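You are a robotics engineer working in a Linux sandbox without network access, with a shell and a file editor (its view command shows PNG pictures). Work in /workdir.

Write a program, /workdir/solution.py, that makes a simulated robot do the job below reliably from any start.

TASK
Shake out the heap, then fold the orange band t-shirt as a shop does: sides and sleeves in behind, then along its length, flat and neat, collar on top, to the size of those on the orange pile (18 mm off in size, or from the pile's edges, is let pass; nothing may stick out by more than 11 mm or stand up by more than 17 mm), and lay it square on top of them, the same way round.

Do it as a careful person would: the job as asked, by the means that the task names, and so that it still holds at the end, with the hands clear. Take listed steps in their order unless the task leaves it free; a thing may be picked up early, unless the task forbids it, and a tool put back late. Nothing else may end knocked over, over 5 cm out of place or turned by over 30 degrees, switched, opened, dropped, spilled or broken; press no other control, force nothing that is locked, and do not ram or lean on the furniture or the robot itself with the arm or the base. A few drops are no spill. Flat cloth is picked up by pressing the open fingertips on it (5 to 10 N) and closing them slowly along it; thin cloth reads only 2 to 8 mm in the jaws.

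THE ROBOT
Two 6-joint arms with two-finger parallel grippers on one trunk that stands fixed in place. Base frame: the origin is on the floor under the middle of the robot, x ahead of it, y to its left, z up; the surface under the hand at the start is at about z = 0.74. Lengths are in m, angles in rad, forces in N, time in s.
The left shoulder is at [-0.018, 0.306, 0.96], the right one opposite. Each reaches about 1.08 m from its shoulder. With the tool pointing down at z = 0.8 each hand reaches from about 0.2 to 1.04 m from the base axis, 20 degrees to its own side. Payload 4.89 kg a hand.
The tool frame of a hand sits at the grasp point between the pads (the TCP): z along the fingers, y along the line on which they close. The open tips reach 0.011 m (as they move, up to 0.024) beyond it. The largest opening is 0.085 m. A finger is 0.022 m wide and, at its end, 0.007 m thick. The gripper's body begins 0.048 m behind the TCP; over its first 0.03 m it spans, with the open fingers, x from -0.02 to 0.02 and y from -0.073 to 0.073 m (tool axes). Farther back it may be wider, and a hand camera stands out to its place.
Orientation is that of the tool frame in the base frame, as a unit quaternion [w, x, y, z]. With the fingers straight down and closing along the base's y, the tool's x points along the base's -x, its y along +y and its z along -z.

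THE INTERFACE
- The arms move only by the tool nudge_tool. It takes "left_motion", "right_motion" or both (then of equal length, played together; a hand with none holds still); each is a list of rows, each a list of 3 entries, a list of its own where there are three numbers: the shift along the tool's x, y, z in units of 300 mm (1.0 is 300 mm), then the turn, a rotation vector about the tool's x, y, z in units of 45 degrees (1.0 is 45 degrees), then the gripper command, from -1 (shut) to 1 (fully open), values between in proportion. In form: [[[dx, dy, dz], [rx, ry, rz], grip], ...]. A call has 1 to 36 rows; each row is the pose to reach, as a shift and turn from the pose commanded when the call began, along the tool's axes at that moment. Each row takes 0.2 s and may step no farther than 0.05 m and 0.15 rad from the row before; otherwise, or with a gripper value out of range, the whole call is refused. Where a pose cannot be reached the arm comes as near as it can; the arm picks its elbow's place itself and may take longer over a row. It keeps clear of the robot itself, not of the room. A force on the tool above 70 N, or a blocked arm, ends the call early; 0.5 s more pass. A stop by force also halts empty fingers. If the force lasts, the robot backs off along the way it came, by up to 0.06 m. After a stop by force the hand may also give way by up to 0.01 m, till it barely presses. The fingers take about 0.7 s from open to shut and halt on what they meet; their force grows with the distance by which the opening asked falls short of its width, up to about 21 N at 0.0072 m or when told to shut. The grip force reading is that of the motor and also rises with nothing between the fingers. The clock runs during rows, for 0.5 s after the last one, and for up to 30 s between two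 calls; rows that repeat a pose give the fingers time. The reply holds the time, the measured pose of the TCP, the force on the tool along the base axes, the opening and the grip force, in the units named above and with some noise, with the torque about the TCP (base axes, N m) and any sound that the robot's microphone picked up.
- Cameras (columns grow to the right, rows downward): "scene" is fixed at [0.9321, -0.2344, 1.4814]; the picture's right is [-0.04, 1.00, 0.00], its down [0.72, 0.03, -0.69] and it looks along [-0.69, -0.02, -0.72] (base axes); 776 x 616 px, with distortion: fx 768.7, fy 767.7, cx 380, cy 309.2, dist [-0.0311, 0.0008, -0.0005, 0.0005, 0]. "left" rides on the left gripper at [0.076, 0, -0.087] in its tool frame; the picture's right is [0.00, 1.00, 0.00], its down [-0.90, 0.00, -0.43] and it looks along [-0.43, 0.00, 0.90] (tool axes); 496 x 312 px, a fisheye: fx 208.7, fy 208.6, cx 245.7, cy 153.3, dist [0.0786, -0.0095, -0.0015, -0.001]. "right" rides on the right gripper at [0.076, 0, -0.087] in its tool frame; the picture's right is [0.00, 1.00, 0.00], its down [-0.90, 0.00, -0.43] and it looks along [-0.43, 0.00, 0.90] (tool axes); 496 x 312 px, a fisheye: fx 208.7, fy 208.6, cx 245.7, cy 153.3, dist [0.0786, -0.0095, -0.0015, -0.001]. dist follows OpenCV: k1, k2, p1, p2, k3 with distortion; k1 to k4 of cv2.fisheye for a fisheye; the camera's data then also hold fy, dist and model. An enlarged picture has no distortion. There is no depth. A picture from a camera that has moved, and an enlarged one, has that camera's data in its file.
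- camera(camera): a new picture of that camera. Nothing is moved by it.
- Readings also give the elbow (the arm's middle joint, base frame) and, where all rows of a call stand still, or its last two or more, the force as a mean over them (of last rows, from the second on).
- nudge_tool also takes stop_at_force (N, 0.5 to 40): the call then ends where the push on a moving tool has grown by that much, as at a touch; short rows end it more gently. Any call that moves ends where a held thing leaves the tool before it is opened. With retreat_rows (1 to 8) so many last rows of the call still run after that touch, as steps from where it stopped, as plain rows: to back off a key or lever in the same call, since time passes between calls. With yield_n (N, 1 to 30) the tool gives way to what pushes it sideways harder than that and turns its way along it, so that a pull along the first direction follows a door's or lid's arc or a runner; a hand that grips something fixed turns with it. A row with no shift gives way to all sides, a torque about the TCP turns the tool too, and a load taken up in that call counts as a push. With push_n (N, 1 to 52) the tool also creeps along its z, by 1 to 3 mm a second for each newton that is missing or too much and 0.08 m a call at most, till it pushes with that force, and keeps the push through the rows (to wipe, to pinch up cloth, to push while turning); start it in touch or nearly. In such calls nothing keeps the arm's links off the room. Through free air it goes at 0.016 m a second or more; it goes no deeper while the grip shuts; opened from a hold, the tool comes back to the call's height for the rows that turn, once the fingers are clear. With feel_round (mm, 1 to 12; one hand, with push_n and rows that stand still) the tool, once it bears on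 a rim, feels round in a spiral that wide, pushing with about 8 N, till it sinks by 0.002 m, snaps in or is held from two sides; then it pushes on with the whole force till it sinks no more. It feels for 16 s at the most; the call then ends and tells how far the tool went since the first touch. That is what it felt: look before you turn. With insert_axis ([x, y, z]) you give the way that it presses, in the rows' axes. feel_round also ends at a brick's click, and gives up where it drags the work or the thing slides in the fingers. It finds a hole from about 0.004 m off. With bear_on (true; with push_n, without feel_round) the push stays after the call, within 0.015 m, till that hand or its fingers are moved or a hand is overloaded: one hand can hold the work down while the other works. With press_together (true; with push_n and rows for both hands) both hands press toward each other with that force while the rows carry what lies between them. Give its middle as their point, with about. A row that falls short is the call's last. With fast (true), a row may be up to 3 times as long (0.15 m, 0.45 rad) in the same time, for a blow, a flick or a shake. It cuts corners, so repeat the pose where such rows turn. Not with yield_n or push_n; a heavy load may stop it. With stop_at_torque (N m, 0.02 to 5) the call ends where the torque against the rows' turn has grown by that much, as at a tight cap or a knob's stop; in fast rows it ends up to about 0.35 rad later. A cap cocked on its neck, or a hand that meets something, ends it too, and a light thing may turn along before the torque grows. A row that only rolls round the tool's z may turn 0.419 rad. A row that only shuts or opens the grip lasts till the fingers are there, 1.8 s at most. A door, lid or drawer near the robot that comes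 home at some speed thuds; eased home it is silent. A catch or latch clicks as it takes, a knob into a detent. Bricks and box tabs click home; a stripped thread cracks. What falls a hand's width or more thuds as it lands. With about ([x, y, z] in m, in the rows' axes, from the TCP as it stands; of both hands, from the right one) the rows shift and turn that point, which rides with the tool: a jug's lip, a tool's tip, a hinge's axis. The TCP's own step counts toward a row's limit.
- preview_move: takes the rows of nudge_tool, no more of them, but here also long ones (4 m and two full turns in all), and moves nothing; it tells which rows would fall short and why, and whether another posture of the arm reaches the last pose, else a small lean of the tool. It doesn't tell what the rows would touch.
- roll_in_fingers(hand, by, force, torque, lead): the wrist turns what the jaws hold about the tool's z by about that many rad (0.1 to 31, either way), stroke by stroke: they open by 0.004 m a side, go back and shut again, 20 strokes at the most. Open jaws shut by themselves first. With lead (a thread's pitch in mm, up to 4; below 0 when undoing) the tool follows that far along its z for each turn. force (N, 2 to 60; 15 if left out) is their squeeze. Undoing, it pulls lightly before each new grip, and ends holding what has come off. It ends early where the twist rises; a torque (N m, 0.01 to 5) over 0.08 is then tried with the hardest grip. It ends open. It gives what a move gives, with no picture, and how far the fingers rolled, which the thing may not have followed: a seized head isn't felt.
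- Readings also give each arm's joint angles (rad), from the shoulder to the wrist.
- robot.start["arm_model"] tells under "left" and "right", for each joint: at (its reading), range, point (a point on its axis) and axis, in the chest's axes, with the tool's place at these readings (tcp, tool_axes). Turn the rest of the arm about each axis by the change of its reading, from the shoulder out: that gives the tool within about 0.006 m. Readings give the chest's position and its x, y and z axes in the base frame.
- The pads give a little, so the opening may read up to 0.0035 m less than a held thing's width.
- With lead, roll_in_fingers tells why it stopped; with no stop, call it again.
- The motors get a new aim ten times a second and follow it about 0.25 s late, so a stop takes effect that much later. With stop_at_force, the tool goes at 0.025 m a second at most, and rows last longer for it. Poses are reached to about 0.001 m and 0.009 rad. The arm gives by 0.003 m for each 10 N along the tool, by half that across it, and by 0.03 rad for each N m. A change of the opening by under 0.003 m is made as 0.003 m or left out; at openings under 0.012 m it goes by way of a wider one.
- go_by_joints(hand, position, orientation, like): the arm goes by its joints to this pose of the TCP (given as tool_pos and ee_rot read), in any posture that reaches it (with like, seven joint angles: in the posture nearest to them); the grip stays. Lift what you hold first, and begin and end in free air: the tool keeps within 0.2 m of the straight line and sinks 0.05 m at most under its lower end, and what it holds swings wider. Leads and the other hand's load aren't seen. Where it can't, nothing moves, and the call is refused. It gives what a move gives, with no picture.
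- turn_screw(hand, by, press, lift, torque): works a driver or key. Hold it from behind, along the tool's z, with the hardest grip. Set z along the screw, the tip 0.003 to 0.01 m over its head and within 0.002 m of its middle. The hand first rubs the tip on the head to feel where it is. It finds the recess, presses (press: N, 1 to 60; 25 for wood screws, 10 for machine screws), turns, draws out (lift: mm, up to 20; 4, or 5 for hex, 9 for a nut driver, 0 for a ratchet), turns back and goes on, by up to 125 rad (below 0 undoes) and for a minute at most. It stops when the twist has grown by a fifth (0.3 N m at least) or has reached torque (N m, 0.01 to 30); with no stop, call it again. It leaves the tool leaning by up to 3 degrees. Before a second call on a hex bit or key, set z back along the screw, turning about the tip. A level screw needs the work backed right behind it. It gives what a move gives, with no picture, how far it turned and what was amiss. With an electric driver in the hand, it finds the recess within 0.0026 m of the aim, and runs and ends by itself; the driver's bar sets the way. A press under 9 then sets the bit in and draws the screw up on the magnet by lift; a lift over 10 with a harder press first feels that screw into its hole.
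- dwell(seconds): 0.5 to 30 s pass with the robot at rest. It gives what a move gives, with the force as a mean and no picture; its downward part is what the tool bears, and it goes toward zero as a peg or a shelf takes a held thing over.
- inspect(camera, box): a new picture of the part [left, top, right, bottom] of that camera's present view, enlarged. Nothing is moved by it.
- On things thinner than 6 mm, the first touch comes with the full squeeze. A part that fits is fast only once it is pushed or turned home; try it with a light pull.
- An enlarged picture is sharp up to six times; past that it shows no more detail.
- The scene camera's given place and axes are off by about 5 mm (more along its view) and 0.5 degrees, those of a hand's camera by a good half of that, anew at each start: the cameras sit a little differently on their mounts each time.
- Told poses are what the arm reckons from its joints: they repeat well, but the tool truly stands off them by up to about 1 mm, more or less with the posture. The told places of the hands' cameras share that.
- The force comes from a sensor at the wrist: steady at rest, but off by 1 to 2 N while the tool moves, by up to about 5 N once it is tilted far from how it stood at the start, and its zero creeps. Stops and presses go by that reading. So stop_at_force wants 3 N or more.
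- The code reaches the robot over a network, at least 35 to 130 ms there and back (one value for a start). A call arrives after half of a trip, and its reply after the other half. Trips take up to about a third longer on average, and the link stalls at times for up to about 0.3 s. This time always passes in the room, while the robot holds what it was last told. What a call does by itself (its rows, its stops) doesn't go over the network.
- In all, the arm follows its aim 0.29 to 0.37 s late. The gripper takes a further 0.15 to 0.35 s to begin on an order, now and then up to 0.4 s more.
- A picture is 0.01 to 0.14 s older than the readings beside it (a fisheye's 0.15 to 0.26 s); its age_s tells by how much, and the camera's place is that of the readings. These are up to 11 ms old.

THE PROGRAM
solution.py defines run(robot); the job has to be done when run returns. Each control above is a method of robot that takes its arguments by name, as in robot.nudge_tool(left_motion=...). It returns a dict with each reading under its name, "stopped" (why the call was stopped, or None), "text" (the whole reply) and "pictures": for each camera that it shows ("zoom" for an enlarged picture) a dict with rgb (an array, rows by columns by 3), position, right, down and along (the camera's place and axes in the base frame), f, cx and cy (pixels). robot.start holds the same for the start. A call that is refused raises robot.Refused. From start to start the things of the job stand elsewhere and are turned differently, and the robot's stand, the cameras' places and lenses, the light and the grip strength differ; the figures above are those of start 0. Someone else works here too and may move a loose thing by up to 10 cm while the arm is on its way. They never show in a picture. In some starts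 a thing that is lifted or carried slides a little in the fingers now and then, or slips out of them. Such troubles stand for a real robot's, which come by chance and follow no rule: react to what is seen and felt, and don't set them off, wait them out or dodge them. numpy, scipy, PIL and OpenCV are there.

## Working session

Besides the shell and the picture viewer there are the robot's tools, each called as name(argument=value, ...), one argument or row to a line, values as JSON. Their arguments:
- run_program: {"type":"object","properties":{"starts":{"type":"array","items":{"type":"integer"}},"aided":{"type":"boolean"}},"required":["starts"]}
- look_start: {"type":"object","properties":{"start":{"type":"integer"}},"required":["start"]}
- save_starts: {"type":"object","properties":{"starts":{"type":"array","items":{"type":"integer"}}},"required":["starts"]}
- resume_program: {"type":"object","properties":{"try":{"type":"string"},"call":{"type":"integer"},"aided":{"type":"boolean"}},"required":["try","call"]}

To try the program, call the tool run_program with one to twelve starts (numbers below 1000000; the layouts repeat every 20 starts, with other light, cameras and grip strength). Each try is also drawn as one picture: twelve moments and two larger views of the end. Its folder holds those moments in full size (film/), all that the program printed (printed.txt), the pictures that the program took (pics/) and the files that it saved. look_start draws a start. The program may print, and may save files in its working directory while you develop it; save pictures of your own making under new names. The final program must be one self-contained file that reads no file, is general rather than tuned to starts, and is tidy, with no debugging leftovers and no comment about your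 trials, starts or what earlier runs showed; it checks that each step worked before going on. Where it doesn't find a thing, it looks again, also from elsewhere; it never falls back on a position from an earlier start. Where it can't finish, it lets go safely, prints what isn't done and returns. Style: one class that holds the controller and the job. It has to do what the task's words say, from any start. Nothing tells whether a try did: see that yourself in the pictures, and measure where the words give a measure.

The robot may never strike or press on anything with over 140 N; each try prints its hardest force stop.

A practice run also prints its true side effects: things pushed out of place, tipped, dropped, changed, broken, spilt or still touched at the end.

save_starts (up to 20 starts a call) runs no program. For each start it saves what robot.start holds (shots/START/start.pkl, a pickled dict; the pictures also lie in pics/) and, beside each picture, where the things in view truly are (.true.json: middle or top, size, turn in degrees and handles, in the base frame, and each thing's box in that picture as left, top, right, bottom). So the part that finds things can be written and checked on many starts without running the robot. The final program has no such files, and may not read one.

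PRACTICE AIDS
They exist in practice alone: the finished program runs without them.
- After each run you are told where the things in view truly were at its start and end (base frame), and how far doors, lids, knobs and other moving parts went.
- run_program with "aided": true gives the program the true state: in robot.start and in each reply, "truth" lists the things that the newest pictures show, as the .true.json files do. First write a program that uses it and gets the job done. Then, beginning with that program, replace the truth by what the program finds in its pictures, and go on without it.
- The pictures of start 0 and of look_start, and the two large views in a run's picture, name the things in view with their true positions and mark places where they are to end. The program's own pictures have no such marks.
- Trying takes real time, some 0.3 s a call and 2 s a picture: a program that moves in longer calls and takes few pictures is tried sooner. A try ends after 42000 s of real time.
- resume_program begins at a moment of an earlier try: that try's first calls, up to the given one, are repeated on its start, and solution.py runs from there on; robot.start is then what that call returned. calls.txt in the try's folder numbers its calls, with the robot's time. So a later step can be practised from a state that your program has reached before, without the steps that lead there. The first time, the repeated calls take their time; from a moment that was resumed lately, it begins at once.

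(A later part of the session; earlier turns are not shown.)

run_program(
  starts=[400,401,405,406,407,408,409,411,412,413,414,417],
  aided=true,
)

```text
start 400: the program ran to its end; ended at 244 s after 129 calls; force stops 0; side effects: none; picture: runs/017_start400/film.png
truly, at the start (base frame, m): orange band t-shirt middle [0.519, -0.33, 0.775], its own corners (two of the hem, then the upper outer ends) [[0.438, -0.325, 0.742], [0.514, -0.307, 0.741], [0.536, -0.428, 0.741], [0.458, -0.257, 0.743]], the middle of its top edge [0.61, -0.382, 0.741], 17% lying open; folded orange t-shirt middle [0.42, -0.708, 0.771], turned -90.0 degrees; folded orange t-shirt middle [0.429, -0.705, 0.75], turned -93.0 degrees; blue patch plug middle [0.317, -0.851, 0.747], turned -116.0 degrees; red patch lead middle [0.45, 0.046, 0.743]; blue patch lead middle [0.451, -0.865, 0.743]; blue patch plug middle [0.317, -0.879, 0.747], turned -100.0 degrees; red patch plug middle [0.317, 0.031, 0.747], turned -100.0 degrees; red patch plug middle [0.317, 0.059, 0.747], turned -134.0 degrees; yellow patch plug middle [0.657, -0.781, 0.747], turned -101.0 degrees; yellow patch plug middle [0.657, -0.809, 0.747], turned -167.0 degrees
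truly, at the end (base frame, m): orange band t-shirt middle [0.407, -0.705, 0.793], its own corners (two of the hem, then the upper outer ends) [[0.545, -0.621, 0.779], [0.531, -0.749, 0.783], [0.437, -0.7, 0.797], [0.463, -0.712, 0.786]], the middle of its top edge [0.518, -0.725, 0.794], 27% lying open; red patch lead middle [0.45, 0.046, 0.743]; red patch plug middle [0.317, 0.059, 0.747], turned -134.0 degrees; red patch plug middle [0.317, 0.031, 0.747], turned -100.0 degrees; folded orange t-shirt middle [0.42, -0.708, 0.771], turned -90.0 degrees
The shirt lies folded on the pile.

start 401: the program ran to its end; ended at 322 s after 164 calls; force stops 0; side effects: none; picture: runs/017_start401/film.png
truly, at the start (base frame, m): orange band t-shirt middle [0.502, -0.35, 0.775], its own corners (two of the hem, then the upper outer ends) [[0.582, -0.354, 0.742], [0.506, -0.373, 0.741], [0.485, -0.252, 0.741], [0.562, -0.423, 0.743]], the middle of its top edge [0.41, -0.297, 0.741], 17% lying open; red patch plug middle [0.317, 0.031, 0.747], turned -100.0 degrees; folded orange t-shirt middle [0.45, -0.665, 0.771], turned -83.0 degrees; red patch plug middle [0.317, 0.059, 0.747], turned -134.0 degrees; red patch lead middle [0.45, 0.046, 0.743]; folded orange t-shirt middle [0.462, -0.655, 0.75], turned -86.0 degrees
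truly, at the end (base frame, m): orange band t-shirt middle [0.438, -0.666, 0.793], its own corners (two of the hem, then the upper outer ends) [[0.566, -0.603, 0.777], [0.568, -0.668, 0.791], [0.462, -0.61, 0.799], [0.495, -0.651, 0.787]], the middle of its top edge [0.54, -0.67, 0.8], 26% lying open; red patch lead middle [0.45, 0.046, 0.743]; red patch plug middle [0.317, 0.059, 0.747], turned -134.0 degrees; red patch plug middle [0.317, 0.031, 0.747], turned -100.0 degrees; folded orange t-shirt middle [0.448, -0.662, 0.771], turned -83.0 degrees
The shirt lies folded on the pile.

start 405: the program ran to its end; ended at 222 s after 112 calls; force stops 0; side effects: none; picture: runs/017_start405/film.png
truly, at the start (base frame, m): orange band t-shirt middle [0.502, -0.35, 0.775], its own corners (two of the hem, then the upper outer ends) [[0.582, -0.354, 0.742], [0.506, -0.373, 0.741], [0.485, -0.252, 0.741], [0.562, -0.423, 0.743]], the middle of its top edge [0.41, -0.297, 0.741], 17% lying open; folded orange t-shirt middle [0.482, -0.614, 0.771], turned -102.0 degrees; folded orange t-shirt middle [0.492, -0.617, 0.75], turned -104.0 degrees; red patch lead middle [0.45, 0.046, 0.743]; red patch plug middle [0.317, 0.031, 0.747], turned -100.0 degrees; red patch plug middle [0.317, 0.059, 0.747], turned -134.0 degrees; blue patch plug middle [0.317, -0.851, 0.747], turned -116.0 degrees; blue patch lead middle [0.451, -0.865, 0.743]; yellow patch plug middle [0.657, -0.781, 0.747], turned -101.0 degrees; blue patch plug middle [0.317, -0.879, 0.747], turned -100.0 degrees; yellow patch plug middle [0.657, -0.809, 0.747], turned -167.0 degrees
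truly, at the end (base frame, m): orange band t-shirt middle [0.479, -0.603, 0.793], its own corners (two of the hem, then the upper outer ends) [[0.629, -0.569, 0.777], [0.587, -0.668, 0.786], [0.526, -0.576, 0.794], [0.522, -0.631, 0.786]], the middle of its top edge [0.582, -0.649, 0.79], 28% lying open; red patch lead middle [0.45, 0.046, 0.743]; red patch plug middle [0.317, 0.059, 0.747], turned -134.0 degrees; red patch plug middle [0.317, 0.031, 0.747], turned -100.0 degrees; folded orange t-shirt middle [0.483, -0.611, 0.771], turned -101.0 degrees
The shirt lies folded on the pile.

start 406: the program ran to its end; ended at 274 s after 140 calls; force stops 0; side effects: none; picture: runs/017_start406/film.png
truly, at the start (base frame, m): orange band t-shirt middle [0.502, -0.35, 0.775], its own corners (two of the hem, then the upper outer ends) [[0.582, -0.354, 0.742], [0.506, -0.373, 0.741], [0.485, -0.252, 0.741], [0.562, -0.423, 0.743]], the middle of its top edge [0.41, -0.297, 0.741], 17% lying open; folded orange t-shirt middle [0.476, -0.624, 0.771], turned -110.0 degrees; red patch lead middle [0.45, 0.046, 0.743]; folded orange t-shirt middle [0.486, -0.622, 0.75], turned -112.0 degrees; red patch plug middle [0.317, 0.031, 0.747], turned -100.0 degrees; red patch plug middle [0.317, 0.059, 0.747], turned -134.0 degrees
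truly, at the end (base frame, m): orange band t-shirt middle [0.458, -0.61, 0.794], its own corners (two of the hem, then the upper outer ends) [[0.6, -0.587, 0.789], [0.55, -0.681, 0.784], [0.476, -0.592, 0.79], [0.484, -0.65, 0.79]], the middle of its top edge [0.558, -0.672, 0.785], 26% lying open; red patch lead middle [0.45, 0.046, 0.743]; red patch plug middle [0.317, 0.059, 0.747], turned -134.0 degrees; red patch plug middle [0.317, 0.031, 0.747], turned -100.0 degrees; folded orange t-shirt middle [0.477, -0.621, 0.771], turned -109.0 degrees
Setback: stopped in row 5 (right hand): the held thing left the tool; the commanded pose is now the measured one
The shirt lies folded on the pile.

start 407: the program ran to its end; ended at 206 s after 110 calls; force stops 0; side effects: none; picture: runs/017_start407/film.png
truly, at the start (base frame, m): orange band t-shirt middle [0.502, -0.35, 0.775], its own corners (two of the hem, then the upper outer ends) [[0.582, -0.354, 0.742], [0.506, -0.373, 0.741], [0.485, -0.252, 0.741], [0.562, -0.423, 0.743]], the middle of its top edge [0.41, -0.297, 0.741], 17% lying open; folded orange t-shirt middle [0.44, -0.639, 0.771], turned -86.0 degrees; red patch lead middle [0.45, 0.046, 0.743]; folded orange t-shirt middle [0.451, -0.631, 0.75], turned -88.0 degrees; red patch plug middle [0.317, 0.031, 0.747], turned -100.0 degrees; red patch plug middle [0.317, 0.059, 0.747], turned -134.0 degrees
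truly, at the end (base frame, m): orange band t-shirt middle [0.431, -0.642, 0.792], its own corners (two of the hem, then the upper outer ends) [[0.557, -0.581, 0.789], [0.57, -0.671, 0.782], [0.459, -0.59, 0.796], [0.477, -0.639, 0.787]], the middle of its top edge [0.545, -0.658, 0.801], 28% lying open; red patch lead middle [0.45, 0.046, 0.743]; red patch plug middle [0.317, 0.059, 0.747], turned -134.0 degrees; red patch plug middle [0.317, 0.031, 0.747], turned -100.0 degrees; folded orange t-shirt middle [0.438, -0.639, 0.771], turned -86.0 degrees
The shirt lies folded on the pile.

start 408: the program ran to its end; ended at 164 s after 88 calls; force stops 0; side effects: none; picture: runs/017_start408/film.png
truly, at the start (base frame, m): orange band t-shirt middle [0.502, -0.35, 0.775], its own corners (two of the hem, then the upper outer ends) [[0.582, -0.354, 0.742], [0.506, -0.373, 0.741], [0.485, -0.252, 0.741], [0.562, -0.423, 0.743]], the middle of its top edge [0.41, -0.297, 0.741], 17% lying open; folded orange t-shirt middle [0.446, -0.633, 0.771], turned -106.0 degrees; folded orange t-shirt middle [0.456, -0.634, 0.75], turned -108.0 degrees; red patch plug middle [0.317, 0.031, 0.747], turned -100.0 degrees; red patch plug middle [0.317, 0.059, 0.747], turned -134.0 degrees; red patch lead middle [0.45, 0.046, 0.743]; yellow patch plug middle [0.657, -0.781, 0.747], turned -101.0 degrees; yellow patch plug middle [0.657, -0.809, 0.747], turned -167.0 degrees
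truly, at the end (base frame, m): orange band t-shirt middle [0.75, -0.38, 0.754], its own corners (two of the hem, then the upper outer ends) [[0.739, -0.191, 0.742], [0.589, -0.162, 0.743], [0.774, -0.387, 0.747], [0.844, -0.429, 0.749]], the middle of its top edge [0.833, -0.548, 0.742], 40% lying open; red patch lead middle [0.45, 0.046, 0.743]; red patch plug middle [0.317, 0.059, 0.747], turned -137.0 degrees; red patch plug middle [0.317, 0.031, 0.747], turned -102.0 degrees
Setback: a hand could not go all the way
Setback: stopped in row 2 (left hand): the arm was blocked (arm near the other arm); the commanded pose is now the measured one

start 409: the program ran to its end; ended at 244 s after 128 calls; force stops 0; side effects: none; picture: runs/017_start409/film.png
truly, at the start (base frame, m): orange band t-shirt middle [0.502, -0.35, 0.775], its own corners (two of the hem, then the upper outer ends) [[0.582, -0.354, 0.742], [0.506, -0.373, 0.741], [0.485, -0.252, 0.741], [0.562, -0.423, 0.743]], the middle of its top edge [0.41, -0.297, 0.741], 17% lying open; red patch lead middle [0.45, 0.046, 0.743]; red patch plug middle [0.317, 0.031, 0.747], turned -100.0 degrees; red patch plug middle [0.317, 0.059, 0.747], turned -134.0 degrees; folded orange t-shirt middle [0.429, -0.683, 0.771], turned -96.0 degrees; folded orange t-shirt middle [0.438, -0.685, 0.75], turned -98.0 degrees
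truly, at the end (base frame, m): orange band t-shirt middle [0.419, -0.679, 0.793], its own corners (two of the hem, then the upper outer ends) [[0.553, -0.606, 0.783], [0.534, -0.702, 0.788], [0.469, -0.632, 0.803], [0.472, -0.698, 0.791]], the middle of its top edge [0.536, -0.716, 0.79], 26% lying open; red patch lead middle [0.45, 0.046, 0.743]; red patch plug middle [0.317, 0.059, 0.747], turned -134.0 degrees; red patch plug middle [0.317, 0.031, 0.747], turned -100.0 degrees; folded orange t-shirt middle [0.428, -0.683, 0.771], turned -97.0 degrees
The shirt lies folded on the pile.

start 411: the program ran to its end; ended at 252 s after 129 calls; force stops 0; side effects: none; picture: runs/017_start411/film.png
truly, at the start (base frame, m): orange band t-shirt middle [0.519, -0.33, 0.775], its own corners (two of the hem, then the upper outer ends) [[0.438, -0.325, 0.742], [0.514, -0.307, 0.741], [0.536, -0.428, 0.741], [0.458, -0.257, 0.743]], the middle of its top edge [0.61, -0.382, 0.741], 17% lying open; red patch lead middle [0.45, 0.046, 0.743]; red patch plug middle [0.317, 0.031, 0.747], turned -100.0 degrees; red patch plug middle [0.317, 0.059, 0.747], turned -134.0 degrees; folded orange t-shirt middle [0.449, -0.678, 0.771], turned -90.0 degrees; folded orange t-shirt middle [0.458, -0.675, 0.75], turned -93.0 degrees
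truly, at the end (base frame, m): orange band t-shirt middle [0.438, -0.674, 0.792], its own corners (two of the hem, then the upper outer ends) [[0.585, -0.62, 0.78], [0.568, -0.722, 0.785], [0.465, -0.62, 0.795], [0.466, -0.714, 0.79]], the middle of its top edge [0.543, -0.69, 0.8], 27% lying open; red patch lead middle [0.45, 0.046, 0.743]; red patch plug middle [0.317, 0.059, 0.747], turned -134.0 degrees; red patch plug middle [0.317, 0.031, 0.747], turned -100.0 degrees; folded orange t-shirt middle [0.447, -0.674, 0.771], turned -90.0 degrees
The shirt lies folded on the pile.

start 412: the program ran to its end; ended at 260 s after 136 calls; force stops 0; side effects: none; picture: runs/017_start412/film.png
truly, at the start (base frame, m): orange band t-shirt middle [0.519, -0.33, 0.775], its own corners (two of the hem, then the upper outer ends) [[0.438, -0.325, 0.742], [0.514, -0.307, 0.741], [0.536, -0.428, 0.741], [0.458, -0.257, 0.743]], the middle of its top edge [0.61, -0.382, 0.741], 17% lying open; red patch lead middle [0.45, 0.046, 0.743]; folded orange t-shirt middle [0.434, -0.639, 0.771], turned -104.0 degrees; folded orange t-shirt middle [0.443, -0.641, 0.75], turned -107.0 degrees; red patch plug middle [0.317, 0.031, 0.747], turned -100.0 degrees; red patch plug middle [0.317, 0.059, 0.747], turned -134.0 degrees
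truly, at the end (base frame, m): orange band t-shirt middle [0.426, -0.63, 0.793], its own corners (two of the hem, then the upper outer ends) [[0.571, -0.614, 0.778], [0.524, -0.694, 0.784], [0.461, -0.595, 0.795], [0.46, -0.672, 0.796]], the middle of its top edge [0.534, -0.676, 0.787], 26% lying open; red patch lead middle [0.45, 0.046, 0.743]; red patch plug middle [0.317, 0.059, 0.747], turned -134.0 degrees; red patch plug middle [0.317, 0.031, 0.747], turned -100.0 degrees; folded orange t-shirt middle [0.433, -0.634, 0.771], turned -103.0 degrees
The shirt lies folded on the pile.

start 413: the program ran to its end; ended at 240 s after 124 calls; force stops 0; side effects: none; picture: runs/017_start413/film.png
truly, at the start (base frame, m): orange band t-shirt middle [0.502, -0.35, 0.775], its own corners (two of the hem, then the upper outer ends) [[0.582, -0.354, 0.742], [0.506, -0.373, 0.741], [0.485, -0.252, 0.741], [0.562, -0.423, 0.743]], the middle of its top edge [0.41, -0.297, 0.741], 17% lying open; folded orange t-shirt middle [0.487, -0.629, 0.771], turned -68.0 degrees; folded orange t-shirt middle [0.495, -0.618, 0.75], turned -71.0 degrees; red patch lead middle [0.45, 0.046, 0.743]; red patch plug middle [0.317, 0.031, 0.747], turned -100.0 degrees; red patch plug middle [0.317, 0.059, 0.747], turned -134.0 degrees
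truly, at the end (base frame, m): orange band t-shirt middle [0.477, -0.631, 0.792], its own corners (two of the hem, then the upper outer ends) [[0.582, -0.537, 0.787], [0.609, -0.601, 0.791], [0.468, -0.578, 0.795], [0.517, -0.64, 0.791]], the middle of its top edge [0.583, -0.61, 0.805], 28% lying open; red patch lead middle [0.45, 0.046, 0.743]; red patch plug middle [0.317, 0.059, 0.747], turned -134.0 degrees; red patch plug middle [0.317, 0.031, 0.747], turned -100.0 degrees; folded orange t-shirt middle [0.486, -0.629, 0.771], turned -69.0 degrees
The shirt lies folded on the pile.

start 414: the program ran to its end; ended at 253 s after 129 calls; force stops 0; side effects: none; picture: runs/017_start414/film.png
truly, at the start (base frame, m): orange band t-shirt middle [0.519, -0.33, 0.775], its own corners (two of the hem, then the upper outer ends) [[0.438, -0.325, 0.742], [0.514, -0.307, 0.741], [0.536, -0.428, 0.741], [0.458, -0.257, 0.743]], the middle of its top edge [0.61, -0.382, 0.741], 17% lying open; folded orange t-shirt middle [0.459, -0.664, 0.771], turned -97.0 degrees; folded orange t-shirt middle [0.469, -0.667, 0.75], turned -99.0 degrees; red patch lead middle [0.45, 0.046, 0.743]; yellow patch plug middle [0.657, -0.781, 0.747], turned -101.0 degrees; red patch plug middle [0.317, 0.031, 0.747], turned -100.0 degrees; red patch plug middle [0.317, 0.059, 0.747], turned -134.0 degrees; yellow patch plug middle [0.657, -0.809, 0.747], turned -167.0 degrees; blue patch lead middle [0.451, -0.865, 0.743]
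truly, at the end (base frame, m): orange band t-shirt middle [0.44, -0.652, 0.795], its own corners (two of the hem, then the upper outer ends) [[0.573, -0.62, 0.791], [0.56, -0.698, 0.786], [0.48, -0.605, 0.799], [0.477, -0.689, 0.791]], the middle of its top edge [0.551, -0.686, 0.794], 25% lying open; red patch lead middle [0.45, 0.046, 0.743]; red patch plug middle [0.317, 0.059, 0.747], turned -134.0 degrees; red patch plug middle [0.317, 0.031, 0.747], turned -100.0 degrees; folded orange t-shirt middle [0.459, -0.661, 0.771], turned -96.0 degrees
The shirt lies folded on the pile.

start 417: the program ran to its end; ended at 303 s after 158 calls; force stops 0; side effects: none; picture: runs/017_start417/film.png
truly, at the start (base frame, m): orange band t-shirt middle [0.502, -0.35, 0.775], its own corners (two of the hem, then the upper outer ends) [[0.582, -0.354, 0.742], [0.506, -0.373, 0.741], [0.485, -0.252, 0.741], [0.562, -0.423, 0.743]], the middle of its top edge [0.41, -0.297, 0.741], 17% lying open; folded orange t-shirt middle [0.439, -0.64, 0.771], turned -106.0 degrees; folded orange t-shirt middle [0.449, -0.64, 0.75], turned -109.0 degrees; red patch lead middle [0.45, 0.046, 0.743]; red patch plug middle [0.317, 0.031, 0.747], turned -100.0 degrees; yellow patch plug middle [0.657, -0.781, 0.747], turned -101.0 degrees; red patch plug middle [0.317, 0.059, 0.747], turned -134.0 degrees; yellow patch plug middle [0.657, -0.809, 0.747], turned -167.0 degrees; blue patch lead middle [0.451, -0.865, 0.743]; green patch plug middle [0.657, -0.846, 0.747], turned -127.0 degrees; blue patch plug middle [0.317, -0.851, 0.747], turned -116.0 degrees; green patch plug middle [0.657, -0.874, 0.747], turned -100.0 degrees
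truly, at the end (base frame, m): orange band t-shirt middle [0.444, -0.618, 0.793], its own corners (two of the hem, then the upper outer ends) [[0.583, -0.555, 0.751], [0.553, -0.676, 0.785], [0.49, -0.593, 0.802], [0.512, -0.604, 0.787]], the middle of its top edge [0.534, -0.677, 0.803], 26% lying open; red patch lead middle [0.45, 0.046, 0.743]; red patch plug middle [0.317, 0.059, 0.747], turned -137.0 degrees; red patch plug middle [0.317, 0.031, 0.747], turned -102.0 degrees; folded orange t-shirt middle [0.439, -0.636, 0.771], turned -105.0 degrees
The shirt lies folded on the pile.
```

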